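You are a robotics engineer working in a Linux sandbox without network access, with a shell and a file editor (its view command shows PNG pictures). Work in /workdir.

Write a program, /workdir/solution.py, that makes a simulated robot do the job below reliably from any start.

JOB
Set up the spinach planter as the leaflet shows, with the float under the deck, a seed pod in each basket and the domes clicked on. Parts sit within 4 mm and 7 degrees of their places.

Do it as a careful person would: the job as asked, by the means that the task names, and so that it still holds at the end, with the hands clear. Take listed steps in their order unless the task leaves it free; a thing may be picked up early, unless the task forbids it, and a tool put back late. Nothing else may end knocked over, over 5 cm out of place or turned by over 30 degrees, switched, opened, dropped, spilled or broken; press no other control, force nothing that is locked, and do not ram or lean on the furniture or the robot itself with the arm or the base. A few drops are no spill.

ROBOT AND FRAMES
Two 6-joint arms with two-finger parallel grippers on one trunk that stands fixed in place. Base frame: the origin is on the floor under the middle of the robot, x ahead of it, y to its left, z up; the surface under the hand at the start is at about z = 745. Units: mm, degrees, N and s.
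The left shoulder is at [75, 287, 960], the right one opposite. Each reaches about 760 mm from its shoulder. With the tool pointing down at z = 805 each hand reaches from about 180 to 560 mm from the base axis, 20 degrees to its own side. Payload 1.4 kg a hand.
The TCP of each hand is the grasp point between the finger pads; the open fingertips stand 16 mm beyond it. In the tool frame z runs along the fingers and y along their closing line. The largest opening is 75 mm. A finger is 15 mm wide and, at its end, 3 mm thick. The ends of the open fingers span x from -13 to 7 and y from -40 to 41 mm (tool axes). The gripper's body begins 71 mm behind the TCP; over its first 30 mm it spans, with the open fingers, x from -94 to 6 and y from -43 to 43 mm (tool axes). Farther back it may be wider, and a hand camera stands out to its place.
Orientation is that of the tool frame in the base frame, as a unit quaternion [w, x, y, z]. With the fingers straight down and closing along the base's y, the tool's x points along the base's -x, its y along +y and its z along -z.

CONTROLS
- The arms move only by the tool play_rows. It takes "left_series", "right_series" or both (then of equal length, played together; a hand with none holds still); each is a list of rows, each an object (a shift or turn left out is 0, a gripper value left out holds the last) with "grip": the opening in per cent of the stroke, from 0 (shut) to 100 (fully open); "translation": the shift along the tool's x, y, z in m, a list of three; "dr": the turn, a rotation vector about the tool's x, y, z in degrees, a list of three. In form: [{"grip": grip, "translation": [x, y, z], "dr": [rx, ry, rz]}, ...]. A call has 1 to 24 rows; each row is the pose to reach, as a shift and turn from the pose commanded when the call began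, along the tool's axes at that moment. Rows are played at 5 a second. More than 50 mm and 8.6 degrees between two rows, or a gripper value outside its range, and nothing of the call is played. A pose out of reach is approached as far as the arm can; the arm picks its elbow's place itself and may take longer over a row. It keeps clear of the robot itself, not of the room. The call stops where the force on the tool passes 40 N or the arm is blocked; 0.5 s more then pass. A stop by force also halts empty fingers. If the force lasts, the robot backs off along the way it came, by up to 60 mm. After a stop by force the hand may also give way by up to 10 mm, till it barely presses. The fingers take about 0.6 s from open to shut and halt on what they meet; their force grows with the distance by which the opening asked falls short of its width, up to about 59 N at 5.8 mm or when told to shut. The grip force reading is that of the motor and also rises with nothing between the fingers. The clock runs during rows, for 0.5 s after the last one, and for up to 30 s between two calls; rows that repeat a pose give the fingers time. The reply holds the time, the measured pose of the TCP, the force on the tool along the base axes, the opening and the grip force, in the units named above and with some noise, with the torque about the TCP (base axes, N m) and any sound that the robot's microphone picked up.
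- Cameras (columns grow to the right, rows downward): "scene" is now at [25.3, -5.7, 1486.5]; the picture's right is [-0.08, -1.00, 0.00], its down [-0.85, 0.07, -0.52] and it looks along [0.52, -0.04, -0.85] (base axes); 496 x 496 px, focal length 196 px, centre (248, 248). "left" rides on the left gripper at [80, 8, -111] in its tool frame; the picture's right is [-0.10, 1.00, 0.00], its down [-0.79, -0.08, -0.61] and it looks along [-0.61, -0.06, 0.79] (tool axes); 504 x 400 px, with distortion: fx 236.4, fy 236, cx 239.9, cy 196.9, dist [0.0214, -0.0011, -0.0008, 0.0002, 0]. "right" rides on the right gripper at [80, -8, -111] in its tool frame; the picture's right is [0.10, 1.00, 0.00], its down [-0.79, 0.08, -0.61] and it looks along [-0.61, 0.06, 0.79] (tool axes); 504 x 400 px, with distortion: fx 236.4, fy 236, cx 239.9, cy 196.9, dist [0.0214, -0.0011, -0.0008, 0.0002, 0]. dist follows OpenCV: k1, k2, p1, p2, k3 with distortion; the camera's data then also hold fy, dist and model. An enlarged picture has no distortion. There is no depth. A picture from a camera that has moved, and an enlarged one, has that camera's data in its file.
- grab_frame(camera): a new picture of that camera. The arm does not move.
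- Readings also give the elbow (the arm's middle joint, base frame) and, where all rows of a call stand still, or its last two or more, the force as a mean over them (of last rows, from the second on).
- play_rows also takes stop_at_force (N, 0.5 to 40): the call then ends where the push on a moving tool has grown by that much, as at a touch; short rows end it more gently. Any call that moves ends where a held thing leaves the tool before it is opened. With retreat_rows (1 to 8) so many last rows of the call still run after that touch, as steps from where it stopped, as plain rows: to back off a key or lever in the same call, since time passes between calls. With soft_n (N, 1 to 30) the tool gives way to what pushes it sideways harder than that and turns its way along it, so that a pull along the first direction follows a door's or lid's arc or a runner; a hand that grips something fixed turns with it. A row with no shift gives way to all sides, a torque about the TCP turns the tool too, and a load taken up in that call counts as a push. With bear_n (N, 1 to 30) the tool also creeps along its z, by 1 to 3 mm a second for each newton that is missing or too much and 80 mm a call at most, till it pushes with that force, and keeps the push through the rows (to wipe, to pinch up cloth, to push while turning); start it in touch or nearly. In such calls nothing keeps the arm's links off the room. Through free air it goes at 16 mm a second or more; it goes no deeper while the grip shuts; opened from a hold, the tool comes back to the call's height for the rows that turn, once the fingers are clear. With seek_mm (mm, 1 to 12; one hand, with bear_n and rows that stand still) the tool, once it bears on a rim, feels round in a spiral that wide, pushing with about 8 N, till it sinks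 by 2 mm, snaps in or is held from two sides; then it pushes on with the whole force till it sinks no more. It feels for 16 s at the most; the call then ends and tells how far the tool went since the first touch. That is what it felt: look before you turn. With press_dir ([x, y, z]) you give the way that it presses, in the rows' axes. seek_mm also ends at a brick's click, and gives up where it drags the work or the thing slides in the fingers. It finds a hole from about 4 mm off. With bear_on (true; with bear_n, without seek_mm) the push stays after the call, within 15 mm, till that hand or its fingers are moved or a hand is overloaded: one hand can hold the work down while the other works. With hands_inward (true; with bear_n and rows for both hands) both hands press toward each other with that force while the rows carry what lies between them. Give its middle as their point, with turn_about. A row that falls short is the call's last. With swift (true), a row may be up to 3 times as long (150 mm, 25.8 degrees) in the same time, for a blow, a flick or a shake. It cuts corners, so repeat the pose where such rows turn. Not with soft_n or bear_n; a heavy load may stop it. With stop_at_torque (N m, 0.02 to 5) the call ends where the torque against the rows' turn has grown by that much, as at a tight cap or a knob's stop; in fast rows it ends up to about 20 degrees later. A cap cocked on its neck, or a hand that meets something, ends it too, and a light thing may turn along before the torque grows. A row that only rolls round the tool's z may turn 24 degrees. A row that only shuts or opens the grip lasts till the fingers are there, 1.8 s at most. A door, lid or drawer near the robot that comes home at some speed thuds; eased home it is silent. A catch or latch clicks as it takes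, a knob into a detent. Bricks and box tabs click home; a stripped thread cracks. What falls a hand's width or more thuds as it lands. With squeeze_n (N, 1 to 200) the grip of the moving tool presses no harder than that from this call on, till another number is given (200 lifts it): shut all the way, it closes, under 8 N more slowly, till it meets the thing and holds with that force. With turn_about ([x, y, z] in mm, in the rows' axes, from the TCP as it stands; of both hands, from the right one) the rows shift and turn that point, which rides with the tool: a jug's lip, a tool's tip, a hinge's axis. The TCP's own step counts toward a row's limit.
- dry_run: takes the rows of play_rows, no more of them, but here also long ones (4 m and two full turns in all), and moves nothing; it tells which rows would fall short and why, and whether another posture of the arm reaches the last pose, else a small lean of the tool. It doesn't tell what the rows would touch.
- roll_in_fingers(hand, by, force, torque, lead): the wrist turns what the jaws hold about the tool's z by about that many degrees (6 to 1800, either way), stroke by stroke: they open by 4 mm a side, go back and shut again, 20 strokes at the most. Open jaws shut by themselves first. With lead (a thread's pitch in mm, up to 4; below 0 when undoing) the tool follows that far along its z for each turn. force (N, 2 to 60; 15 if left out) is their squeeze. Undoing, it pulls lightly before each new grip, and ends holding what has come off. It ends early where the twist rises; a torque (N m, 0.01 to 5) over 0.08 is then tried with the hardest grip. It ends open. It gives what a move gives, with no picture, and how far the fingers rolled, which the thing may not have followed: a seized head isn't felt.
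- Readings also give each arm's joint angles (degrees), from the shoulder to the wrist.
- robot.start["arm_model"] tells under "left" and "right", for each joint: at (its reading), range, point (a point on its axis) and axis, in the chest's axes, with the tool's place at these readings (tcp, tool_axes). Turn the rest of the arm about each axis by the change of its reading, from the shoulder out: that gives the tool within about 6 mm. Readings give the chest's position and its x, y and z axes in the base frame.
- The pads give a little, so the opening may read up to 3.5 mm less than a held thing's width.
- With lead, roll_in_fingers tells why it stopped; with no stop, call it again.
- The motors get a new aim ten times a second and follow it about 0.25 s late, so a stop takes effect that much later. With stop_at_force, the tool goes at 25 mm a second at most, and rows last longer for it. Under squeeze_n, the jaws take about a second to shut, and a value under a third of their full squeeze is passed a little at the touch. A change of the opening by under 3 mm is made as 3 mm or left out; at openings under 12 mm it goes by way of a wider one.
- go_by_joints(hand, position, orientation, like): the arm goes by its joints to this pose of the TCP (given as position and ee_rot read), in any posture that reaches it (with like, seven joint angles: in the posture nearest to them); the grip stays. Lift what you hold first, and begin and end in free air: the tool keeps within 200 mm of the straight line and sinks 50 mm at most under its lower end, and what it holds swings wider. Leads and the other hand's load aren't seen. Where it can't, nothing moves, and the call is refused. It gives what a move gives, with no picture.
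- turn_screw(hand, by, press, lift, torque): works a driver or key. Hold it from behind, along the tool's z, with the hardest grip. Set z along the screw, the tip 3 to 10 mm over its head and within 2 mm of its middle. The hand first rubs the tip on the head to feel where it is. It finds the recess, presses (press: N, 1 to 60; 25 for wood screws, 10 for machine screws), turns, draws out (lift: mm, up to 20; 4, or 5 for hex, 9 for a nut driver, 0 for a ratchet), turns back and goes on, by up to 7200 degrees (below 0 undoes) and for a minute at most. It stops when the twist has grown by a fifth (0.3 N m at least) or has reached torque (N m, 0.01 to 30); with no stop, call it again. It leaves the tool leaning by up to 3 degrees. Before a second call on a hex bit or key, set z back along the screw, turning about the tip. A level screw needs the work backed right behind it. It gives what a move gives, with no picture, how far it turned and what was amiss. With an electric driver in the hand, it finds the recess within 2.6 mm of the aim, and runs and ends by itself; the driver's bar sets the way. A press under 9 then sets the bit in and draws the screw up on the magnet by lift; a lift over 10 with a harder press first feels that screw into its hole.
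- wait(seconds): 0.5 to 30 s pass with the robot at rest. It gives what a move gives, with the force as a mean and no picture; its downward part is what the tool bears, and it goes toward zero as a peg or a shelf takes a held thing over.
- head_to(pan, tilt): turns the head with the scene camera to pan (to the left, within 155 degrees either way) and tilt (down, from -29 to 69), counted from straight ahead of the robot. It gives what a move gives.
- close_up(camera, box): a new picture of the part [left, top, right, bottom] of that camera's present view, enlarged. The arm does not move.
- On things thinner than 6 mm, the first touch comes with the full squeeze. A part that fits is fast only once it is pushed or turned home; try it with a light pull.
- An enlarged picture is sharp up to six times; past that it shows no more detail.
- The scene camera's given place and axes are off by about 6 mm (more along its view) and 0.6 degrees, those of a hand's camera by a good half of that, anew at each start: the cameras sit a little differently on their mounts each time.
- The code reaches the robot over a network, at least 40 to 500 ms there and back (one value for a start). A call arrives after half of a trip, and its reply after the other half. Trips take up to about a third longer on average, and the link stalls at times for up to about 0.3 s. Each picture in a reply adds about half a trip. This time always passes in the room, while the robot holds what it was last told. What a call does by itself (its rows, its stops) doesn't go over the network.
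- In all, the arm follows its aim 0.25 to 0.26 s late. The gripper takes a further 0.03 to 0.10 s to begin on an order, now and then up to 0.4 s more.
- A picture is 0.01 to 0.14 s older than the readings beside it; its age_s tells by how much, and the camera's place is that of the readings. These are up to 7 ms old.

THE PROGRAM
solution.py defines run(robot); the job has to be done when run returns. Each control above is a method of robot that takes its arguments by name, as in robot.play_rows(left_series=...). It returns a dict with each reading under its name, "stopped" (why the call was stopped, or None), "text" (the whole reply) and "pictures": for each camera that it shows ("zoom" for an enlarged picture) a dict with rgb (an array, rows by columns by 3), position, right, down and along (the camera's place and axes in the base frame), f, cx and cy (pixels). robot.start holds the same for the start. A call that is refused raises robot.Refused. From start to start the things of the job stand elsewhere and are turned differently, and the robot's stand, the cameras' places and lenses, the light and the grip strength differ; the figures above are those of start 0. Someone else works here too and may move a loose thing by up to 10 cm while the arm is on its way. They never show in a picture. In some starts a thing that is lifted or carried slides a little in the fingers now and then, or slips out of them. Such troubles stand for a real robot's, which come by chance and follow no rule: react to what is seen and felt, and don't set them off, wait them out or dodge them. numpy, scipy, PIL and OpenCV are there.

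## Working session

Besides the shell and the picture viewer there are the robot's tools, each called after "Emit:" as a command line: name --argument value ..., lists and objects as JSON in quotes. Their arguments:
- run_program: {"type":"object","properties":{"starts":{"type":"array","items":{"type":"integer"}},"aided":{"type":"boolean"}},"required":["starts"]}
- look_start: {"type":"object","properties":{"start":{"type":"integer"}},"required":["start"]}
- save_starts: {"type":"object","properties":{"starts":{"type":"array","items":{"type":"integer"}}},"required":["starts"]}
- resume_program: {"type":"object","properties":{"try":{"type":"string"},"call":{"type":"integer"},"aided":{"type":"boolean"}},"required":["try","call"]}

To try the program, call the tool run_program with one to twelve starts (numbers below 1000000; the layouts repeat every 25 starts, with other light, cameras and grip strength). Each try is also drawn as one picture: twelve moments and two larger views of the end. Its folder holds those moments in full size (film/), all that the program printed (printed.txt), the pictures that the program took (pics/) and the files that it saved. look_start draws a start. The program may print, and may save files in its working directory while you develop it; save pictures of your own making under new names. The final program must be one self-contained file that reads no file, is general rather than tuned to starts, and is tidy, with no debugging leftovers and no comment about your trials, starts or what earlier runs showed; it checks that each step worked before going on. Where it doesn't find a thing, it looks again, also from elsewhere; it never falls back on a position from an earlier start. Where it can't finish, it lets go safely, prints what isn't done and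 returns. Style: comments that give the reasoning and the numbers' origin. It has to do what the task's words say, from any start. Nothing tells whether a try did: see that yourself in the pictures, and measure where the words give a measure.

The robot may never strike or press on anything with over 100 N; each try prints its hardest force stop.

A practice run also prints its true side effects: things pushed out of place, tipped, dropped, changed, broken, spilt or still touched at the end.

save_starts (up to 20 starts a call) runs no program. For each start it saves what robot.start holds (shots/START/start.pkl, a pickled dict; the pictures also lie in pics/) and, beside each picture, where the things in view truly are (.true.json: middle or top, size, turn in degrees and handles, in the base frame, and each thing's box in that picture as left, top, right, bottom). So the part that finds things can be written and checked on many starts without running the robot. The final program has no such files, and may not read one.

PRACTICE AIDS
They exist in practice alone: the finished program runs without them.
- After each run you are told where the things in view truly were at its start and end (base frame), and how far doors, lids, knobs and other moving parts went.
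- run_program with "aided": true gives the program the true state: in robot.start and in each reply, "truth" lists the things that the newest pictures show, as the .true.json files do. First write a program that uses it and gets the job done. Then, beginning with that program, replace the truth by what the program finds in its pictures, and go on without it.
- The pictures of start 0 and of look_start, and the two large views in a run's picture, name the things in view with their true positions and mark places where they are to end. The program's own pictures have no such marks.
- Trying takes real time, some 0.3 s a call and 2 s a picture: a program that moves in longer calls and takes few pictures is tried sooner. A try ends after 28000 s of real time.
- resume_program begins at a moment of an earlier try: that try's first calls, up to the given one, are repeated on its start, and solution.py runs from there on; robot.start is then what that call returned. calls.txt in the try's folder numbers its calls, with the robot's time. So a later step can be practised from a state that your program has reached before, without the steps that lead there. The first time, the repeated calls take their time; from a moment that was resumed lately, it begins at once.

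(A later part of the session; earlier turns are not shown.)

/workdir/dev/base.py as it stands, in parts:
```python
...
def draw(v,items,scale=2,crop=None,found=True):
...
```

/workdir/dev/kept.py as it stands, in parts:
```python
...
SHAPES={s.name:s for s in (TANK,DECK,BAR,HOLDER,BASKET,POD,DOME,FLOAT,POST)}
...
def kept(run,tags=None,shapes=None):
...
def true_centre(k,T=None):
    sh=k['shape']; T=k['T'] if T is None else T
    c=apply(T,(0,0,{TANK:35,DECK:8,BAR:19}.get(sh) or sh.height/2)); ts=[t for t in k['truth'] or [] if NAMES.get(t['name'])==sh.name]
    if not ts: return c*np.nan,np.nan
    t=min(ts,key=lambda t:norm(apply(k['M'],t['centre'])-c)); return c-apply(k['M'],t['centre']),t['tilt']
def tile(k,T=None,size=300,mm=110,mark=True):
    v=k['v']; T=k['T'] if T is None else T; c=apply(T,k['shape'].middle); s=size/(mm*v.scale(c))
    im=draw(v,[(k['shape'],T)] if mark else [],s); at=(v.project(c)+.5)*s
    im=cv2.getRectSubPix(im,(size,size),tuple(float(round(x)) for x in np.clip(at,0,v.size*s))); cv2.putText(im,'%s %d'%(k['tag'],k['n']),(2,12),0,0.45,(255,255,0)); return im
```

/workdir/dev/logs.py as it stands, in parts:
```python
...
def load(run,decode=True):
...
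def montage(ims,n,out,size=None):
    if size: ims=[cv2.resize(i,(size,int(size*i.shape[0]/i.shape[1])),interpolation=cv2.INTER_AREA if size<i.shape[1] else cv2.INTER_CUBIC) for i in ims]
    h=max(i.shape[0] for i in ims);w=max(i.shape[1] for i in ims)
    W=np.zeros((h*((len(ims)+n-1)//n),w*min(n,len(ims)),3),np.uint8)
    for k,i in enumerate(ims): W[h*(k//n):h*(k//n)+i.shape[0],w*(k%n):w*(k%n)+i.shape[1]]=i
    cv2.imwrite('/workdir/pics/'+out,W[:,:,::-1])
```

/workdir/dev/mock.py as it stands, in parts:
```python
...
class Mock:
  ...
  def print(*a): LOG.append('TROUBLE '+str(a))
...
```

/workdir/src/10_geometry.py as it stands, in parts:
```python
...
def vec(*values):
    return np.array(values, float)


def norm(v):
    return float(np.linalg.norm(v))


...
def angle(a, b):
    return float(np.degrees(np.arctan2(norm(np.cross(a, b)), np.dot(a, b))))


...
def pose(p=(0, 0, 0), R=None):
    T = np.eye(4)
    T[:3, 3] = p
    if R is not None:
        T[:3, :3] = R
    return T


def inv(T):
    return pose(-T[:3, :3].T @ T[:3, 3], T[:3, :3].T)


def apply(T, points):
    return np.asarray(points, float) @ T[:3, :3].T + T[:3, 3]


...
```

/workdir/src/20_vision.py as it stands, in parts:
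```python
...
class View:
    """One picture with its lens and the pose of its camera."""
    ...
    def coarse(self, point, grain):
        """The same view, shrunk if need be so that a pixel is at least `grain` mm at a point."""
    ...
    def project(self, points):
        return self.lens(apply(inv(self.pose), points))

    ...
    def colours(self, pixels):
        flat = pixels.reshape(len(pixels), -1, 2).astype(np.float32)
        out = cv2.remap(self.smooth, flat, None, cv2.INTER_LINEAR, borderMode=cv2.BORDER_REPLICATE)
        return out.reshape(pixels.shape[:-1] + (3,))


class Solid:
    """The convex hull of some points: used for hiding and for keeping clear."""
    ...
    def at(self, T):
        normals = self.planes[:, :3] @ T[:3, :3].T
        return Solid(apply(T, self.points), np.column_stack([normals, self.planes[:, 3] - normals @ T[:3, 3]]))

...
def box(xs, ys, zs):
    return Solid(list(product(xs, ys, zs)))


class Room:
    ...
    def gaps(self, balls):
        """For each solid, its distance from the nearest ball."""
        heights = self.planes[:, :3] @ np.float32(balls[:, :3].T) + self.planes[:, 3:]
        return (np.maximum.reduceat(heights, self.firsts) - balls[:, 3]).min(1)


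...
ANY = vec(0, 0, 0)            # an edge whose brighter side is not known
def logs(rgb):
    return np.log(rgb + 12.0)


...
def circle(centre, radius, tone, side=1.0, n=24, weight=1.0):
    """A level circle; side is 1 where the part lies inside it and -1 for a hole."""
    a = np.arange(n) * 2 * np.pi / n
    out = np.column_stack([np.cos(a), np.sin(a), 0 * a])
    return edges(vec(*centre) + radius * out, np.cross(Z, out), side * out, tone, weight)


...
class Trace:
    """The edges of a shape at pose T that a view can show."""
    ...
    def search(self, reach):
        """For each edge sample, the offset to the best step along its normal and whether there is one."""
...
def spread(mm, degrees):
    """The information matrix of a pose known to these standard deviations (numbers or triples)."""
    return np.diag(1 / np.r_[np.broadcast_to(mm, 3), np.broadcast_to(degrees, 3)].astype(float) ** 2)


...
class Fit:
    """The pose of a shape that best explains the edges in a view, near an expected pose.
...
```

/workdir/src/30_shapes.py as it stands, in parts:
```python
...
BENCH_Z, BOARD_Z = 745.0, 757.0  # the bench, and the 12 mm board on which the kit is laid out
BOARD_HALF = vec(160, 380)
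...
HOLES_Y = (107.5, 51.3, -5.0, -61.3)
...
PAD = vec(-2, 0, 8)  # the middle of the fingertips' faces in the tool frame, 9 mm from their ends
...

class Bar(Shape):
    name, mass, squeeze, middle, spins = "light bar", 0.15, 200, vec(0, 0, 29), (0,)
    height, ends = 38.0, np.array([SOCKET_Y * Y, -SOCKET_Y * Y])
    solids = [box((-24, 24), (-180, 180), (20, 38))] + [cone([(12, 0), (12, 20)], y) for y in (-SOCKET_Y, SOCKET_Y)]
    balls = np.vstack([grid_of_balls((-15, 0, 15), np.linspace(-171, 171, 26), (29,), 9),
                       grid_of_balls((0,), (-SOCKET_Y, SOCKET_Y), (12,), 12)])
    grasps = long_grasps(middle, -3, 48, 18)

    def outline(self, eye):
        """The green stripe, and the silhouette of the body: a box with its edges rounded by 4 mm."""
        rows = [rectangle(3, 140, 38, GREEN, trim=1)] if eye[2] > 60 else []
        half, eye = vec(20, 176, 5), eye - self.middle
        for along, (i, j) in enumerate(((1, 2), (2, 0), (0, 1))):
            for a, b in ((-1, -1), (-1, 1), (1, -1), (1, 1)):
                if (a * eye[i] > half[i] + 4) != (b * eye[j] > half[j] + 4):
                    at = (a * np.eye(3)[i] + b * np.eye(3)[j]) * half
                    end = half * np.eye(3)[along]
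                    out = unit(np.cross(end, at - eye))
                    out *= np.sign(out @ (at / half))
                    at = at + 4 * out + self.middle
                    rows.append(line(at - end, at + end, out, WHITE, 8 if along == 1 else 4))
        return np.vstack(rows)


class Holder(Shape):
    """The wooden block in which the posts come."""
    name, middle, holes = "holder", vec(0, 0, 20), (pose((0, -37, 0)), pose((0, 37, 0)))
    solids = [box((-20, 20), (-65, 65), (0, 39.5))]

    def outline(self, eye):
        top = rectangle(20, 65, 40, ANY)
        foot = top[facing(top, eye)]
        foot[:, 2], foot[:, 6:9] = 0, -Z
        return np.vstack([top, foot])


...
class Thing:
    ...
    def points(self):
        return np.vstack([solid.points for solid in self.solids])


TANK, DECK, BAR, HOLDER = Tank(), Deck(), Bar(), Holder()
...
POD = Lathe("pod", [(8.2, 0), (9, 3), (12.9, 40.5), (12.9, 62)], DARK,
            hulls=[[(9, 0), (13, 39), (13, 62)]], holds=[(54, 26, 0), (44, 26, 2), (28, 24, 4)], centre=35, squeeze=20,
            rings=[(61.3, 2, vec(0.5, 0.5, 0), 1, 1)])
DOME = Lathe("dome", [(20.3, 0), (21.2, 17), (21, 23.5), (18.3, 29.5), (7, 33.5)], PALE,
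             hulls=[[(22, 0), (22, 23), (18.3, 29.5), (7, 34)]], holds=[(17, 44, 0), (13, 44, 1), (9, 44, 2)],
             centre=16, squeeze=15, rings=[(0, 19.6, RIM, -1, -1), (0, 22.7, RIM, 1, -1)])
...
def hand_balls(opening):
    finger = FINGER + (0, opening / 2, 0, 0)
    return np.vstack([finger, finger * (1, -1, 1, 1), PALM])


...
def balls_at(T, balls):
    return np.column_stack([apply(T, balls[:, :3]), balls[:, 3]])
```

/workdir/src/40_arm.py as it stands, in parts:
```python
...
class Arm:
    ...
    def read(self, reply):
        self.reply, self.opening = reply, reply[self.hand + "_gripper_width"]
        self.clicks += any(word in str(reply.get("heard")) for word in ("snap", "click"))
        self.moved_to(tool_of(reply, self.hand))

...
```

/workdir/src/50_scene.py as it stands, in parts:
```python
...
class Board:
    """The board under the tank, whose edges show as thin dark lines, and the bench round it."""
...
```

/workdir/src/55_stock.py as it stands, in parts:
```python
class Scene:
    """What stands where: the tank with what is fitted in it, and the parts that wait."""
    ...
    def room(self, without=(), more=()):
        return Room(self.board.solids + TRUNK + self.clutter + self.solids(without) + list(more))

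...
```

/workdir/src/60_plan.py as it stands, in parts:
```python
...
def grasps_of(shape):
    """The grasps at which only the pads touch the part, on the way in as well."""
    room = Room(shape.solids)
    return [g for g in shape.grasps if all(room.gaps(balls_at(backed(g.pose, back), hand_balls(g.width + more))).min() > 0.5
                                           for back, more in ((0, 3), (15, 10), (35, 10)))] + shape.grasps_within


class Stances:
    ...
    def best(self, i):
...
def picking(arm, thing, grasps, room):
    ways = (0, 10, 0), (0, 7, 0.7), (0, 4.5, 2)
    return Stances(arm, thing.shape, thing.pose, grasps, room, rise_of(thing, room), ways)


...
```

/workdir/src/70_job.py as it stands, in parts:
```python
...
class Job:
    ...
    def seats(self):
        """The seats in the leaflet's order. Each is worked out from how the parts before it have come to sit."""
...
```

```bash
cd /workdir && cat dev/mock.py | head -70; cat > dev/state.py <<'E'
exec(open('/workdir/dev/kept.py').read())
def note(*a): pass
def keep(*a): pass
def job_at(run,k):
    st=pickle.load(open('/workdir/runs/%s/state%02d.pkl'%(run,k),'rb')); L=load(run,False); S=SHAPES
    class R: pass
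    r=R(); r.start=dict(L[0][2]); r.start['pictures']={c:dict(p,rgb=cv2.imdecode(p['rgb'],1)) for c,p in r.start['pictures'].items()}
    job=Job(r); sc=job.scene=Scene.__new__(Scene)
    sc.tank = st['tank']; sc.loose = [Thing(S[n], T) for n, T in st['loose']]; sc.fitted = [Thing(S[n], T) for n, T in st['fitted']]
    sc.holder = Thing(HOLDER, st['holder']); sc.clutter = [Solid(p) for p in st['clutter']]
    sc.wanted = [S[n] for n in st['wanted']]; sc.last_seen = {S[n]: T for n, T in st['last_seen'].items()}
    sc.board = Board.__new__(Board); sc.board.pose = st['board']
    sc.board.solids = [box((0, 2000), (-2000, 2000), (0, BENCH_Z)), box(*zip(-BOARD_HALF, BOARD_HALF), (-20, 0)).at(sc.board.pose)]
    for h, a in job.arms.items(): a.__dict__.update(st['arms'][h])
    return job,st,L
def view_of(L,n,st):
    p=dict(list(L[n][2]['pictures'].values())[0]); p['rgb']=cv2.imdecode(p['rgb'],1); v=View(p); v.pose=st['correction']@v.given; return v
def wire(v,solids,im=None,col=(0,255,255)):
    im=v.rgb.copy() if im is None else im
    for s in solids:
        cv2.polylines(im,[cv2.convexHull(np.round(v.project(s.points)).astype(np.int32))],True,col,1)
    return im
E
cat > dev/t3.py <<'E'
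exec(open('/workdir/dev/state.py').read())
ims=[]
for run,k,n in (('015_start2',9,314),('015_start7',9,300)):
    job,st,L=job_at(run,k); sc=job.scene
    print(run,sc.tank[:3,3],sc.board.pose[:3,3],[(t.shape.name,t.middle.round()) for t in sc.loose if t.shape in(POD,BAR)],[(s.points.min(0).round(),s.points.max(0).round()) for s in sc.clutter])
    for m in (n,n+1):
        v=view_of(L,m,st); ims.append(wire(v,sc.clutter+[s for t in sc.loose for s in t.solids]))
montage(ims,2,'a.png')
E
python3 dev/t3.py
```

```text
exec(open('/workdir/dev/base.py').read())
import json,time
np.set_printoptions(precision=1,suppress=True,linewidth=200)
VERB=False; LOG=[]
def note(*a):
    if VERB or a[0] in('plan','meet','route','touch','place'): LOG.append(' '.join(str(x) for x in a).replace('array',''))
def keep(*a): pass
def off_truth(*a): return ''
SH={'net basket':BASKET,'spinach seed pod':POD,'grow dome':DOME,'water float':FLOAT,'lamp post':POST,'planter deck':DECK,'grow light bar':BAR}
class Mock:
    class Refused(Exception): pass
    def __init__(s,layout):
        s.start=pickle.load(open(f'/workdir/shots/{layout}/start.pkl','rb')); s.T={h:tool_of(s.start,h) for h in HANDS}; s.w={h:75 for h in HANDS}; s.f={h:0 for h in HANDS}; s.width=0; s.calls=0; s.rows=0
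    def reply(s):
        r={'stopped':None,'text':'click','heard':'snap'}; s.calls+=1
        for h in HANDS:
            x,y,z,w=Rotation.from_matrix(s.T[h][:3,:3]).as_quat()
            r.update({h+'_position':s.T[h][:3,3],h+'_ee_rot':[w,x,y,z],h+'_gripper_width':s.w[h],h+'_gripper_force':s.f[h],h+'_force':[0,0,0],h+'_joint angles':[0]*7})
        return r
    def go_by_joints(s,**k): return s.reply()
    def play_rows(s,**k):
        for h in HANDS:
            if h+'_series' in k:
                a=s.job.arms[h]; s.rows+=len(k[h+'_series']); row=k[h+'_series'][-1]
                s.T[h]=forward(h,np.clip(a.q,a.aim-a.load-FRICTION,a.aim-a.load+FRICTION))
                if 'grip' in row: s.w[h]=s.width if 'squeeze_n' in k else row['grip']*.75; s.f[h]=50*('squeeze_n' in k)
        return s.reply()
def layout_things(layout):
    out={}
    for f in glob.glob(f'/workdir/shots/{layout}/pics/*.true.json'):
        for t in json.load(open(f))['things']: out[(t['name'],tuple(t['centre']))]=t
    return list(out.values())
def make(layout,seed=0):
    rng=np.random.default_rng(seed); R=Mock(layout); job=Job(R); R.job=job; ts=layout_things(layout); sc=job.scene=Scene.__new__(Scene)
    d=[t for t in ts if t['name']=='planter deck'][0]; sc.tank=pose((d['centre'][0]-100,d['centre'][1],757)); sc.fitted=[]
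    sc.board=Board.__new__(Board); sc.board.pose=sc.tank@pose((90,0,0))
    sc.board.solids=[box((0,2000),(-2000,2000),(0,BENCH_Z)),box(*zip(-BOARD_HALF,BOARD_HALF),(-20,0)).at(sc.board.pose)]
    sc.clutter=[box((275,480),(-150,150),(-12,340)).at(sc.tank)]
    sc.holder=Thing(HOLDER,sc.tank@pose((200,-285,0))); sc.loose=[Thing(POST,sc.holder.pose@T) for T in HOLDER.holes]
    for t in ts:
        sh=SH.get(t['name'])
        if sh in (DECK,BAR): sc.loose.append(Thing(sh,pose((t['centre'][0],t['centre'][1],t['foot_top_z'][0]))))
        elif sh not in (None,POST):
            Rm=turn(Z*(rng.uniform(0,360) if not 10<t['tilt']<30 else -90))@turn(Y*t['tilt']); T=pose(vec(*t['centre'])-Rm@(sh.height/2*Z),Rm)
            sc.loose.append(Thing(sh,T))
    for h,a in job.arms.items(): a.follow([PARK[h]])
    job.find_again=lambda arm,t:t; job.still_there=job.glance_at_held=lambda *a:None; job.oversee=lambda a:0
    def check(seat):
        if any('TROUBLE' in l for l in LOG): raise KeyError
        return any(l.startswith('place') for l in LOG) and Thing(seat.shape,seat.pose)
    sc.check=check; sc.survey=lambda:None; sc.accept=sc.fitted.append
    return R,job
WIDTH={BASKET:43,POD:25,DOME:43,FLOAT:8,POST:13,DECK:56,BAR:47}
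if __name__=='__main__':
  _print=print
  def print(*a): LOG.append('TROUBLE '+str(a))
  V='-v' in sys.argv
  for layout in [int(a) for a in sys.argv[1:] if a!='-v']:
    R,job=make(layout); _print('layout',layout,job.scene.tank[:3,3]); t0=time.time()
    for seat in job.seats():
        LOG=[]; R.width=WIDTH[seat.shape]
        if not any(t.shape is seat.shape for t in job.scene.loose): job.scene.fitted.append(Thing(seat.shape,seat.pose)); continue
        try: job.fill(seat)
        except (Trouble,KeyError) as e:
            LOG.append('FAILED'); job.scene.fitted.append(Thing(seat.shape,seat.pose))
            for a in job.arms.values(): a.held=None
        if V or any('TROUBLE' in l or 'meet' in l for l in LOG): _print('  ',seat.shape.name,*[l[:170] for l in LOG[1:] if V or 'TROUBLE' in l or 'meet' in l][:5 if not V else 20],sep='\n      ' if V else ' | ')
    _print(R.calls,R.rows,round(time.time()-t0))
015_start2 [ 305.28 -135.6   757.  ] [ 394.54 -133.86  757.  ] [('light bar', array([495., -79., 786.])), ('pod', array([596., 145., 757.]))] [(array([945., 649., 745.]), array([1073., 1160.,  785.])), (array([432., 844., 745.]), array([ 903., 1160., 1095.])), (array([ 551., -488.,  745.]), array([ 989.,    3., 1095.])), (array([  487., -1290.,   745.]), array([1066., -942., 1095.])), (array([ 558., -776.,  745.]), array([ 760., -591.,  785.]))]
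015_start7 [415.28  80.51 757.  ] [504.39  80.76 757.  ] [('light bar', array([611.,  85., 786.])), ('pod', array([650., 409., 792.]))] [(array([719., 166., 745.]), array([1066.,  478., 1095.])), (array([ 615., 1049.,  745.]), array([ 973., 1160., 1095.])), (array([695., -50., 745.]), array([ 983.,  184., 1095.])), (array([ 678., -458.,  745.]), array([ 854., -375.,  785.])), (array([ 295., -972.,  745.]), array([ 487., -819.,  785.]))]
```

View /workdir/pics/a.png

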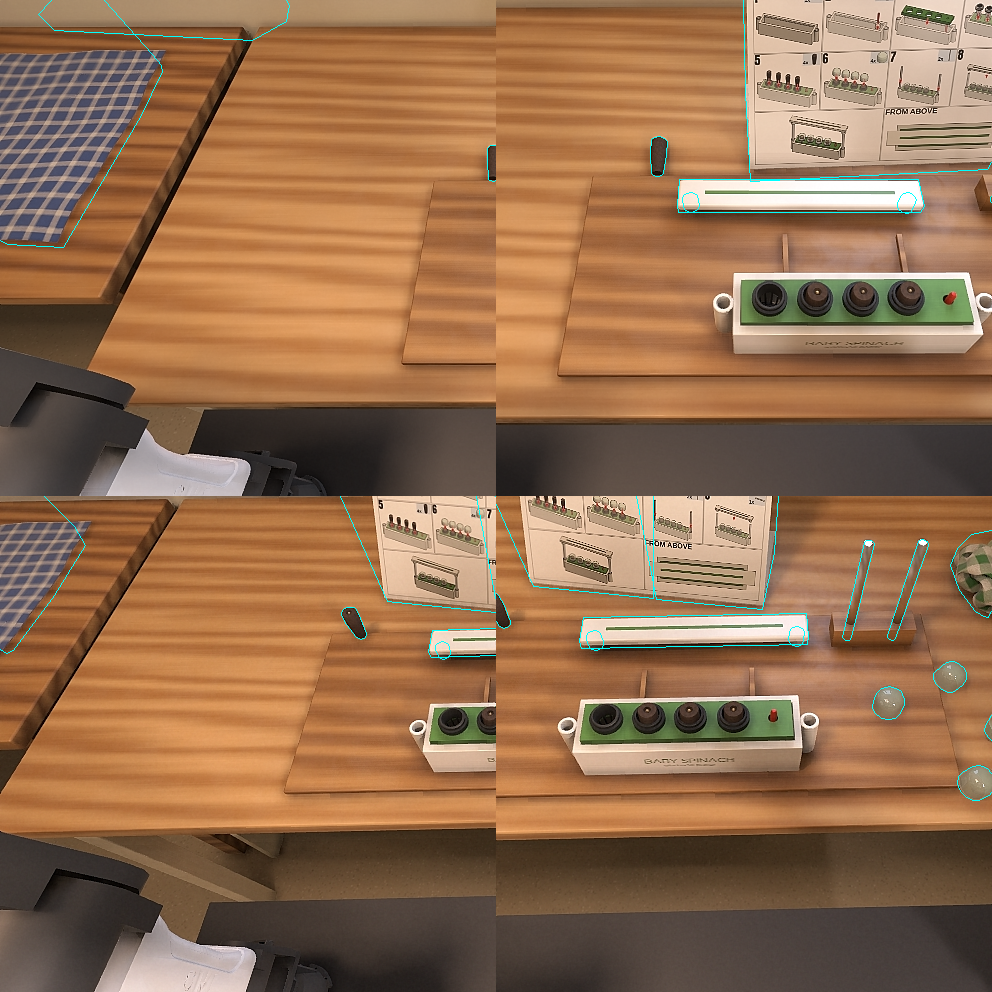

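```bash
cd /workdir && cat > dev/t3.py <<'E'
exec(open('/workdir/dev/state.py').read())
job,st,L=job_at('015_start2',9); sc=job.scene
seat=list(zip(range(10),job.seats()))[-1][1]; pod=[t for t in sc.loose if t.shape is POD][0]; print(pod.pose)
G=grasps_of(POD); arm=job.arms['left']; room=sc.room(without=[pod])
pick=picking(arm,pod,G,room); print(len(G),np.isfinite(pick.bounds.min(1)).sum())
own=np.array([g.cost for g in G])
for i in np.argsort(own+pick.bounds.min(1))[:40]:
    k=pick.bounds[i].argmin(); T=pick.tools[i,k]; g=room.gaps(balls_at(T,hand_balls(40)))
    print(i,round(pick.bounds[i].min(),1),round(pick.best(i).cost,1),apply(G[i].pose,PAD),round(angle(G[i].pose[:3,2],-Z)),'lean',round(angle(T[:3,2],-Z)),g.argmin(),g.min().round(1))
E
python3 dev/t3.py | head -30
```

```text
[[  0.1   -0.02   1.   561.41]
 [  0.     1.     0.02 144.28]
 [ -1.    -0.     0.1  753.84]
 [  0.     0.     0.     1.  ]]
202 46
58 1.4 3.1 [ 0.  0. 54.] 110 lean 26 0 3.1
60 1.6 3.5 [ 0.  0. 54.] 120 lean 36 0 2.9
62 1.9 4.1 [ 0.  0. 54.] 130 lean 46 0 2.8
64 2.2 inf [ 0.  0. 54.] 140 lean 56 1 -20.7
59 1.4 1.9 [-2.82  0.   52.97] 110 lean 26 0 5.8
66 2.6 inf [ 0.  0. 54.] 150 lean 66 0 -35.8
61 1.6 2.3 [-2.6  0.  52.5] 120 lean 36 0 5.3
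63 1.9 2.7 [-2.3   0.   52.07] 130 lean 46 0 5.0
68 3.0 inf [ 0.  0. 54.] 160 lean 76 0 -62.1
65 2.2 inf [-1.93  0.   51.7 ] 140 lean 56 1 -19.0
130 1.4 3.7 [ 0.  0. 44.] 110 lean 26 0 2.2
56 3.4 inf [ 0.  0. 54.] 100 lean 34 0 -6.2
67 2.6 inf [-1.5  0.  51.4] 150 lean 66 0 -34.6
132 1.6 4.2 [ 0.  0. 44.] 120 lean 36 0 1.9
134 1.9 5.0 [ 0.  0. 44.] 130 lean 46 0 1.9
69 3.0 inf [-1.03  0.   51.18] 160 lean 76 0 -61.3
136 2.2 inf [ 0.  0. 44.] 140 lean 56 1 -21.7
131 1.4 2.2 [-2.82  0.   42.97] 110 lean 26 0 4.9
57 3.4 inf [-2.95  0.   53.48] 100 lean 34 0 -3.7
128 2.5 inf [ 0.  0. 44.] 100 lean 22 0 -2.7
138 2.6 inf [ 0.  0. 44.] 150 lean 66 0 -36.8
133 1.6 2.7 [-2.6  0.  42.5] 120 lean 36 0 4.3
135 1.9 3.3 [-2.3   0.   42.07] 130 lean 46 0 4.0
140 3.0 inf [ 0.  0. 44.] 160 lean 76 0 -63.1
137 2.2 inf [-1.93  0.   41.7 ] 140 lean 56 1 -20.0
```

```bash
cd /workdir && cat > dev/t3.py <<'E'
exec(open('/workdir/dev/state.py').read())
def retoned(shape,tone):
    s=copy(shape); s.tones=np.broadcast_to(tone,shape.tones.shape); s.circles=[c.copy() for c in shape.circles]; s.circles[0][:,9:12]=tone; return s
V={POD:[retoned(POD,vec(1.5,-1,-.5)),retoned(POD,vec(1.5,-1.5,0))],DOME:[retoned(DOME,vec(0,0,1.2)),retoned(DOME,vec(0,-.5,1.5))]}
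for run in ('015_start0','015_start2','015_start4','015_start7','015_start5'):
    seen=set()
    for k in kept(run,['seated'],['pod','dome']):
        sh=k['shape']; v=k['v']; e,t=true_centre(k)
        key=(sh.name,tuple((k['T'][:3,3]/20).round()),tuple(np.nan_to_num(e/3).round()))
        if key in seen: continue
        seen.add(key); out=[]
        T=k['T']
        for s in V[sh]:
            f=Fit(v,s,T,spread((2.5,2.5,.5),(1.5,1.5,1)),reaches=(5,3,2,2)); out.append('%.2f %.2f'%(f.support,f.weakest))
        e,t=true_centre(k,f.pose)
        print(run[-1],k['n'],sh.name,*out,f.count,e.round(1) if norm(e)<20 else '-',t if norm(e)<20 else '')
E
python3 dev/t3.py | column -c 200
```

```text
bash: column: command not found
Exception ignored on flushing sys.stdout:
BrokenPipeError: [Errno 32] Broken pipe
```

```bash
cd /workdir && python3 dev/t3.py | sed 's/  */ /g' | paste - - -
```

```text
0 223 pod 0.64 0.40 0.71 0.67 24 - 	0 248 pod 0.72 0.58 0.59 0.40 21 [-0.9 -0.2 0. ] 0	0 249 pod 0.58 0.26 0.42 0.16 14 - 
0 273 pod 0.61 0.41 0.55 0.38 20 [-0.2 -0.3 0. ] 0	0 274 pod 0.36 0.23 0.45 0.27 15 - 	0 297 pod 0.76 0.63 0.60 0.44 21 [-1.1 1.1 0. ] 0
0 298 pod 0.47 0.20 0.34 0.15 11 - 	0 321 pod 0.94 0.87 0.82 0.75 29 [0.1 0.9 0. ] 0	0 322 dome 0.38 0.22 0.41 0.26 33 - 
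0 361 dome 0.74 0.58 0.63 0.30 49 [-1.1 0.3 -1.3] 0	0 372 dome 0.25 0.06 0.27 0.08 20 - 	0 399 dome 0.64 0.48 0.62 0.45 49 [-1.1 0.8 -1.2] 0
0 409 dome 0.25 0.08 0.24 0.08 18 - 	0 435 dome 0.63 0.48 0.62 0.52 40 [ 0.3 1.7 -1.2] 0	0 445 dome 0.30 0.09 0.32 0.10 23 - 
0 473 dome 0.53 0.39 0.62 0.49 45 - 	2 232 pod 0.60 0.33 0.46 0.21 15 - 	2 259 pod 0.54 0.28 0.62 0.46 22 [-0.7 -0.4 0. ] 0
2 260 pod 0.43 0.20 0.43 0.23 14 - 	2 287 pod 0.64 0.55 0.58 0.46 20 [-0.2 0.6 0. ] 0	2 288 pod 0.56 0.17 0.40 0.18 13 - 
2 312 pod 0.66 0.35 0.48 0.27 17 [0.9 0.8 0. ] 0	2 313 pod 0.55 0.25 0.37 0.22 12 - 	2 345 dome 0.26 0.07 0.35 0.15 25 - 
4 251 pod 0.68 0.43 0.43 0.19 14 - 	4 277 pod 0.69 0.50 0.60 0.39 22 [-0.1 -1. 0. ] 0	4 278 pod 0.68 0.48 0.54 0.32 18 - 
4 307 pod 0.61 0.36 0.57 0.36 21 [ 0.1 -0.7 0. ] 0	4 308 pod 0.62 0.25 0.43 0.22 14 - 	4 334 pod 0.54 0.31 0.65 0.48 22 [0.1 1.1 0. ] 0
4 335 pod 0.75 0.55 0.40 0.23 13 - 	4 360 pod 0.75 0.60 0.62 0.47 22 [0.3 0.2 0. ] 0	4 361 dome 0.22 0.04 0.24 0.04 16 - 
4 386 dome 0.50 0.38 0.34 0.21 21 [ 4.7 -3.5 -1.2] 0	4 395 dome 0.41 0.13 0.49 0.30 29 [ 7.1 -2.2 -0.2] 0	4 396 dome 0.17 0.02 0.19 0.03 12 - 
4 435 dome 0.58 0.17 0.71 0.51 44 [-1.9 0.2 -3.1] 8	4 501 dome 0.76 0.55 0.82 0.70 50 [-3.5 -0.1 -0.9] 18	7 223 pod 0.55 0.29 0.38 0.15 12 - 
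7 246 pod 0.69 0.48 0.70 0.51 25 [-0.2 0.9 -0. ] 0	7 247 pod 0.46 0.27 0.40 0.21 13 - 	7 272 pod 0.75 0.54 0.65 0.42 22 [-0.4 0.8 -0. ] 0
7 273 pod 0.47 0.22 0.39 0.19 13 - 	7 298 pod 0.71 0.39 0.66 0.34 23 [ 0.2 0.8 -0. ] 0	7 299 pod 0.41 0.30 0.41 0.31 14 - 
7 307 pod 0.44 0.31 0.35 0.24 12 - 	7 457 dome 0.32 0.13 0.37 0.14 28 - 	7 485 dome 0.62 0.34 0.62 0.34 44 - 
7 539 dome 0.62 0.32 0.62 0.32 45 - 	5 426 pod 0.40 0.29 0.42 0.18 14 - 	5 452 pod 0.65 0.47 0.52 0.28 19 [-5.5 1.8 9.7] 0
5 504 pod 0.47 0.26 0.53 0.33 19 [-5.8 1.4 9.7] 0		
```

```bash
cd /workdir && cat > dev/t3.py <<'E'
exec(open('/workdir/dev/state.py').read())
def retoned(shape,tone):
    s=copy(shape); s.tones=np.broadcast_to(tone,shape.tones.shape); s.circles=[c.copy() for c in shape.circles]; s.circles[0][:,9:12]=tone; return s
D=retoned(DOME,vec(0,-.3,1.4)); D.grain=0.6
ims=[]
for run,ns in (('015_start0',(361,399,435,473)),('015_start4',(386,395,435,501)),('015_start7',(485,539))):
    K=kept(run,['seated'],['dome'])
    for n in ns:
        k=[k for k in K if k['n']==n][0]; k['shape']=D
        T=k['tank']@pose((0,HOLES_Y[int(np.argmin([abs(apply(inv(k['tank']),k['T'][:3,3])[1]-y) for y in HOLES_Y]))],87))
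        ims.append(tile(k,T,size=290,mm=85))
montage(ims,5,'a.png')
for run in ('015_start0','015_start2','015_start4','015_start7','015_start5'):
    out=[]
    for k in kept(run,['seated'],['pod','dome'])[:14]:
        v=k['v']; T=k['tank']; ys=np.array(HOLES_Y)
        white=np.median(logs(v.colours(v.project(apply(T,[(-36,y,70) for y in range(-140,140,10)])))),0)
        for y in ys:
            ring=np.vstack([circle((0,y,104),r,ANY)[:,:3] for r in (5,7,9)])
            c=np.median(logs(v.colours(v.project(apply(T,ring)))),0)-white
            out.append((round(float(c[0]-c[2]),2),round(float(c[2]),1)))
    print(run,sorted(set(out))[::3])
E
python3 dev/t3.py
```

```text
015_start0 [(-0.1, -0.1), (-0.04, -1.7), (-0.02, -1.8), (-0.01, -1.7), (0.12, -0.9), (0.14, -1.0), (0.15, -0.9)]
015_start2 [(-0.03, -1.6), (0.0, -1.8), (0.02, -1.8), (0.12, -0.9), (0.14, -0.9)]
015_start4 [(-0.11, 0.1), (-0.08, 0.0), (-0.02, -1.5), (-0.01, -0.1), (0.03, -1.8), (0.04, -1.7), (0.09, -0.5), (0.1, -0.5), (0.12, -0.6), (0.18, -0.7)]
015_start7 [(-0.07, -1.6), (-0.04, -1.6), (-0.01, -1.7), (0.01, -1.9), (0.12, -1.0)]
015_start5 [(0.08, -1.6), (0.11, -1.6), (0.17, -1.8)]
```

View /workdir/pics/a.png

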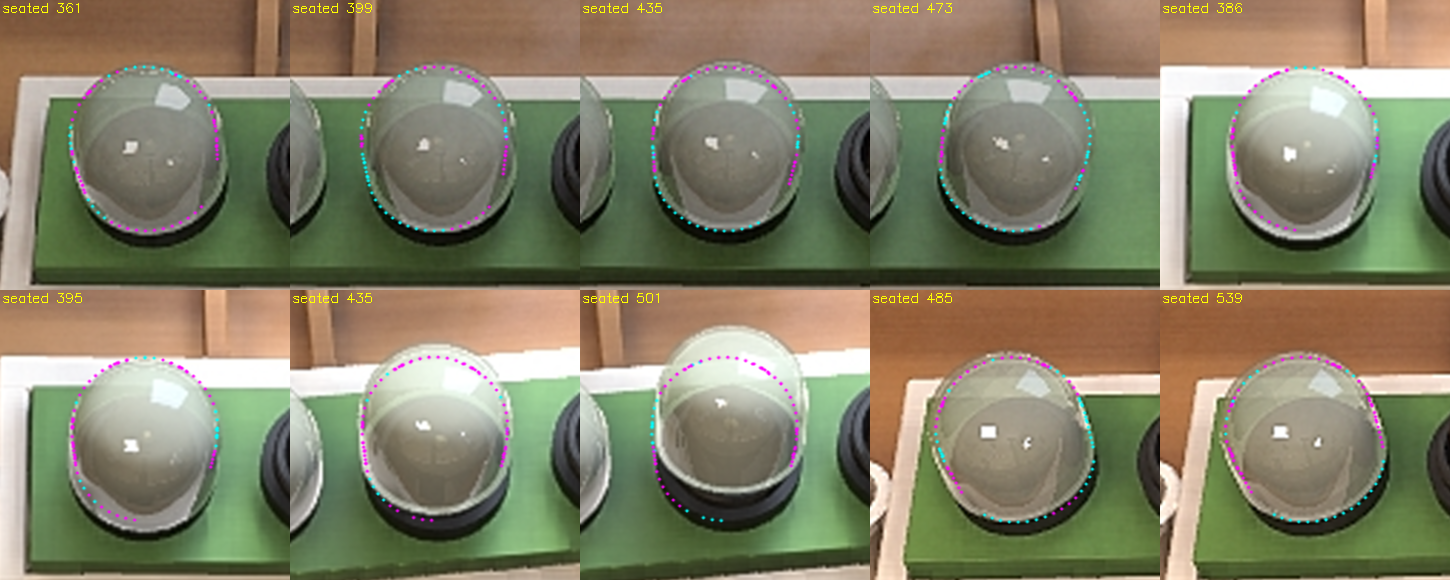

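```bash
cd /workdir && cat > dev/t3.py <<'E'
exec(open('/workdir/dev/state.py').read())
for run in ('015_start0','015_start2','015_start4','015_start7','015_start5'):
    out=[]
    for k in kept(run,['seated'],['pod','dome','basket'])[::2]:
        v=k['v']; T=k['tank']; ys=np.array(HOLES_Y)
        col=lambda P:logs(v.colours(v.project(apply(T,P))))
        deck=np.median(col([(x,y,78) for x in (-22,-15,15,22) for y in range(-135,-90,8)]),0)
        for y in ys:
            ring=np.median(col(np.vstack([circle((0,y,104),r,ANY)[:,:3] for r in (5,7,9)])),0)
            dot=col([(a,y+b,104) for a in range(-4,5) for b in range(-4,5)])[:,1].max()-ring[1]
            c=ring-deck[1]
            out.append((round(float(c[2]),1),round(float(c[0]),1),round(float(dot),1)))
    print(run,sorted(set(out))[::2])
ims=[]
K=kept('015_start0',['seated','held'],['light bar'])
for k in (K[-1],K[-2],K[1]):
    ims.append(draw(k['v'],[(BAR,k['T'] if k is not K[-1] else k['tank']@pose((0,0,196)))],3)[350:900 if k is not K[1] else 1100])
cv2.imwrite('pics/a.png',np.vstack([i[:,:1488] for i in ims[:2]])[:,:,::-1])
E
python3 dev/t3.py
```

```text
015_start0 [(-1.9, -1.7, 0.1), (-1.8, -1.7, 0.1), (-1.8, -1.7, 0.3), (-1.8, -1.6, 0.2), (-1.7, -1.5, 0.1), (-1.2, -1.0, 0.7), (-1.1, -0.9, 0.7), (-1.0, -0.7, 0.8), (-0.9, -0.6, 0.8), (-0.2, -0.1, 0.4)]
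015_start2 [(-1.8, -1.5, 0.2), (-1.7, -1.5, 0.5), (-1.6, -1.4, 0.2), (-1.6, -1.4, 0.5), (-1.0, -0.6, 0.9), (-0.9, -0.6, 0.8), (-0.9, -0.5, 0.8), (-0.8, -0.5, 0.6)]
015_start4 [(-2.1, -1.9, 0.1), (-1.9, -1.8, 0.1), (-1.9, -1.7, 0.2), (-1.4, -1.1, 0.3), (-1.3, -1.0, 0.9), (-1.2, -0.9, 0.9), (-0.9, -0.6, 0.6), (-0.8, -0.6, 0.6), (-0.8, -0.6, 0.8), (-0.3, -0.2, 0.3)]
015_start7 [(-1.8, -1.5, 0.1), (-1.7, -1.4, 0.1), (-1.6, -1.3, 0.0), (-1.5, -1.3, 0.2), (-1.0, -0.6, 0.5), (-0.9, -0.5, 0.8), (-0.9, -0.5, 1.0), (-0.7, -0.4, 0.3), (-0.1, 0.1, 0.3)]
015_start5 [(-1.7, -1.5, 0.1), (-1.7, -1.4, 0.1), (-1.5, -1.4, 0.2), (-1.5, -1.3, 0.2), (-0.9, -0.6, 0.4), (-0.8, -0.5, 0.8), (-0.5, -0.4, 0.2)]
```

View /workdir/pics/a.png

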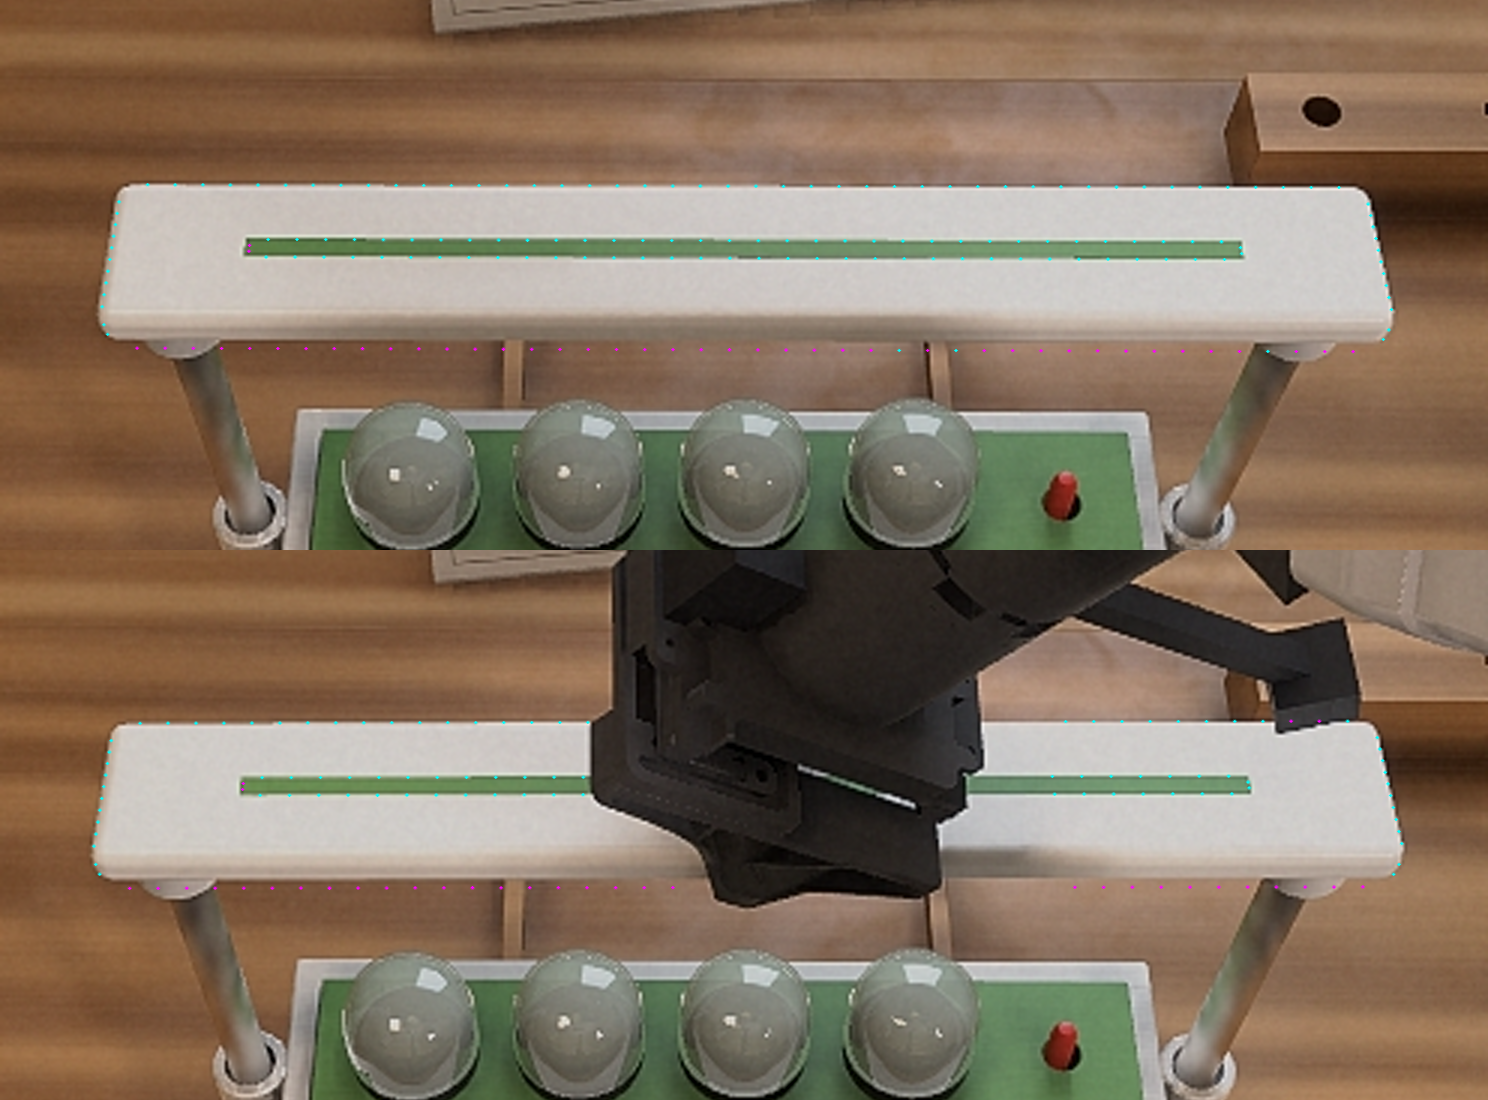

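```bash
cd /workdir && cat > dev/t3.py <<'E'
exec(open('/workdir/dev/state.py').read())
import inspect
src=open('src/30_shapes.py').read(); src=src[src.index('class Bar'):src.index('class Holder')]
K=kept('015_start0',['seated','held'],['light bar'])[1:]
views=[(k['v'],k['T']) for k in K]
for run in ('015_start0','015_start2','015_start4','015_start7'):
    job,st,L=job_at(run,3); n=st['n']+3; v=view_of(L,n,st); views.append((v,st['last_seen']['light bar']))
for t,r,w,l in ((18,4,24,140),(16,4,24,140),(14,4,24,140),(13,4,24,140),(12,4,24,140),(14,4,24,140.5),(14,4,23.5,140.5),(14,5,24,140.5),(14,3,24,140.5),(16,6,24,140.5)):
    s=src.replace('vec(20, 176, 5)','vec(%s,%s,%s)'%(w-r,180-r,t/2-r)).replace('vec(0, 0, 29)','vec(0,0,%s)'%(38-t/2)).replace('+ 4)','+ %s)'%r).replace('4 * out','%s * out'%r).replace('3, 140','3, %s'%l)
    exec(s); B=Bar(); out=[]
    for v,T in views:
        f=Fit(v,B,T,spread(3,(.5,.5,1)),reaches=(5,3,2,2)); tr=Trace(v.coarse(T[:3,3],.6),B,f.pose); o,fd=tr.search(2)
        out.append('%.2f/%.2f'%(f.support,np.sqrt(np.mean(np.minimum(o[fd]**2,1)))))
    print(t,r,w,l,*out)
E
python3 dev/t3.py
```

```text
18 4 24 140 0.99/0.15 0.74/0.34 0.74/0.36 0.77/0.38 0.74/0.39 0.78/0.30 0.76/0.52 0.76/0.52 0.75/0.53 0.76/0.53
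16 4 24 140 0.99/0.15 0.75/0.52 0.75/0.53 0.78/0.53 0.74/0.55 0.77/0.51 1.00/0.38 1.00/0.48 0.98/0.38 1.00/0.48
14 4 24 140 0.99/0.15 0.93/0.41 0.93/0.40 0.94/0.38 0.94/0.37 0.94/0.35 1.00/0.18 1.00/0.23 0.98/0.21 1.00/0.23
13 4 24 140 0.99/0.15 0.93/0.32 0.94/0.33 0.95/0.32 0.94/0.32 0.96/0.28 1.00/0.22 1.00/0.20 0.98/0.28 1.00/0.22
12 4 24 140 0.99/0.15 0.97/0.40 0.94/0.42 0.96/0.40 0.96/0.46 0.97/0.37 1.00/0.34 1.00/0.28 0.99/0.38 1.00/0.32
14 4 24 140.5 0.99/0.15 0.93/0.40 0.94/0.38 0.94/0.37 0.95/0.34 0.95/0.34 1.00/0.17 1.00/0.22 0.98/0.22 1.00/0.22
14 4 23.5 140.5 0.99/0.17 0.93/0.29 0.95/0.32 0.94/0.30 0.96/0.32 0.96/0.28 1.00/0.19 1.00/0.15 0.98/0.28 1.00/0.14
14 5 24 140.5 0.98/0.15 0.93/0.28 0.95/0.32 0.93/0.32 0.96/0.27 0.96/0.28 1.00/0.19 1.00/0.16 0.99/0.27 1.00/0.14
14 3 24 140.5 0.99/0.22 0.93/0.62 0.90/0.58 0.92/0.56 0.91/0.53 0.92/0.52 1.00/0.27 1.00/0.37 0.98/0.29 1.00/0.37
16 6 24 140.5 0.98/0.28 0.90/0.53 0.88/0.49 0.85/0.52 0.96/0.42 0.92/0.48 1.00/0.22 1.00/0.23 0.99/0.28 1.00/0.20
```

```bash
cd /workdir && python3 - <<'E'
import json,glob
seen={}
for f in glob.glob('shots/*/pics/*.true.json'):
    for t in json.load(open(f))['things']: seen.setdefault(t['name'],t)
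for n,t in seen.items(): print(n,{k:v for k,v in t.items() if k not in('name','box')})
E
grep -h "seated deck" runs/015_start*/out.txt | awk '$4>0.8' | cut -c1-190; grep -h "seated post 0.8" runs/015_start*/out.txt | cut -c1-200; grep -h "seated basket \(0.[89]\|1\)" runs/015_start[02]*/out.txt | sed 's/  */ /g' | cut -c1-170
```

```text
water float {'centre': [413.0, -335.0, 792.0], 'size': [30.0, 30.0, 94.0], 'yaw': 29.0, 'tilt': 0, 'foot_top_z': [745.0, 839.0]}
planter deck {'centre': [516.0, 70.0, 775.0], 'size': [282.0, 57.0, 16.0], 'yaw': -90.0, 'tilt': 0, 'foot_top_z': [767.0, 783.0]}
net basket {'centre': [432.0, 389.0, 784.0], 'size': [44.0, 44.0, 55.0], 'yaw': 165.0, 'tilt': 0, 'foot_top_z': [757.0, 812.0]}
spinach seed pod {'centre': [331.0, 359.0, 776.0], 'size': [26.0, 26.0, 62.0], 'yaw': -87.0, 'tilt': 0, 'foot_top_z': [745.0, 808.0]}
lamp post {'centre': [616.0, -178.0, 857.0], 'size': [14.0, 14.0, 200.0], 'yaw': -90.0, 'tilt': 0, 'foot_top_z': [757.0, 957.0]}
grow light bar {'centre': [611.0, 70.0, 776.0], 'size': [360.0, 48.0, 38.0], 'yaw': -90.0, 'tilt': 0, 'foot_top_z': [757.0, 795.0]}
grow dome {'centre': [543.0, -203.0, 774.0], 'size': [45.0, 45.0, 34.0], 'yaw': 116.0, 'tilt': 0, 'foot_top_z': [757.0, 791.0]}
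planter tank {'centre': [366.0, 70.0, 792.0], 'size': [354.0, 84.0, 70.0], 'yaw': -90.0, 'tilt': 0, 'foot_top_z': [757.0, 827.0]}
[123] seated deck 0.91 0.54 150 0.8 [ 0.7 -0.8  0.1 -0.5  0.3 -0.3] free 0.91 [ 0.5 -0.8  0.3 -0.6  0.5 -0.4] TRUE (([ 1.3, -1.1, 70. ]), 0, -90.0)
[129] seated deck 0.92 0.66 152 0.1 [ 0.3  0.   0.1 -0.2 -0.1  0.1] free 0.92 [-0.2  0.2  1.   0.  -0.   0.2] TRUE (([ 0.2,  0.8, 70. ]), 0, -90.0)
[138] seated deck 0.92 0.66 149 0.5 [-0.5 -0.9  0.  -0.1  0.4 -0.2] free 0.92 [-0.6 -0.9  0.1 -0.1  0.6 -0.2] TRUE (([ 0.3, -0.1, 70. ]), 0, -90.0)
[135] seated deck 0.92 0.64 151 0.2 [ 0.5 -0.   0.2  0.   0.1 -0. ] free 0.99 [-1.1  0.4  2.7  0.8  0.4  0.5] TRUE (([ 0. ,  0.9, 70. ]), 0, -90.0)
[122] seated deck 0.91 0.62 150 0.3 [0.7 0.6 0.1 0.1 0.1 0.1] free 0.96 [-1.3 -0.   3.3 -0.6  0.5 -0.4] TRUE (([ 0. , -0.1, 70. ]), 0, -90.0)
[735] seated post 0.84 0.73 38 0.5 [-0.4  0.5 -0.   0.1 -0.1 -0. ] free 0.82 [-0.5  0.5 -0.9  0.1  0.1  0. ] TRUE (([  0.4, 164. , 120. ]), 0, -31.0)
[767] seated post 0.83 0.7 38 0.4 [ 0.1  0.4 -0.  -0.1 -0.  -0. ] free 0.83 [ 0.2  0.4 -0.7 -0.   0.1 -0. ] TRUE (([   0.5, -164.1,  120. ]), 0, -94.0)
[149] seated basket 0.97 0.91 75 0.8 [ 0.8 1.2 -0.1 0.1 0.5 0. ] free 0.95 [ 3.3 1. -4.3 0.6 0.2 -0. ] TRUE (([ 1.2, -61.1, 65. ]), 0, 23.0)
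[173] seated basket 0.97 0.91 75 0.6 [ 0.2 0.6 -0.1 -0.1 0.7 0. ] free 0.68 [-6.2 1.4 -3.7 0.9 8.9 -0. ] TRUE (([ 1.2, -5.1, 65. ]), 0, 152.0)
[197] seated basket 0.95 0.84 74 0.9 [-1.2 -0.8 -0.2 -0. 0.5 -0. ] free 0.59 [-7.9 -2. -3.7 -1.4 9. 0. ] TRUE (([ 0.3, 49.9, 65. ]), 0, 47.0)
[222] seated basket 0.97 0.91 75 0.4 [ 0.1 0.6 -0.1 -0.4 0.4 0. ] free 0.92 [ 1.8 1. -3.9 -0.4 0.8 -0. ] TRUE (([ 1.3, 106.9, 65. ]), 0, -106.0)
[154] seated basket 1.0 1.0 77 0.8 [-1. 0.3 -0.1 0.5 0.4 -0. ] free 1.0 [-0.3 -0.2 -2.5 0.9 0.9 0. ] TRUE (([ -0.8, -60.1, 65. ]), 0, -89.0)
[179] seated basket 1.0 1.0 78 0.8 [-1.1 -0.3 -0.1 0.5 0.3 0. ] free 0.91 [-0.5 -0.1 -2.6 1.4 0.8 -0. ] TRUE (([-0.7, -5.2, 65. ]), 0, 174.0)
[207] seated basket 0.94 0.84 73 0.5 [-0.5 -0. -0.1 0.2 0.6 0. ] free 0.95 [-0.9 0.1 -1.4 0.6 1.8 0. ] TRUE (([ 0.3, 51.8, 65. ]), 0, -145.0)
[231] seated basket 0.96 0.89 76 0.7 [-0.6 -0.6 -0.1 0.3 0.7 -0. ] free 0.96 [-0.8 -0.4 -1.5 0.6 1.7 0. ] TRUE (([ 0.3, 106.8, 65. ]), 0, 163.0)
```

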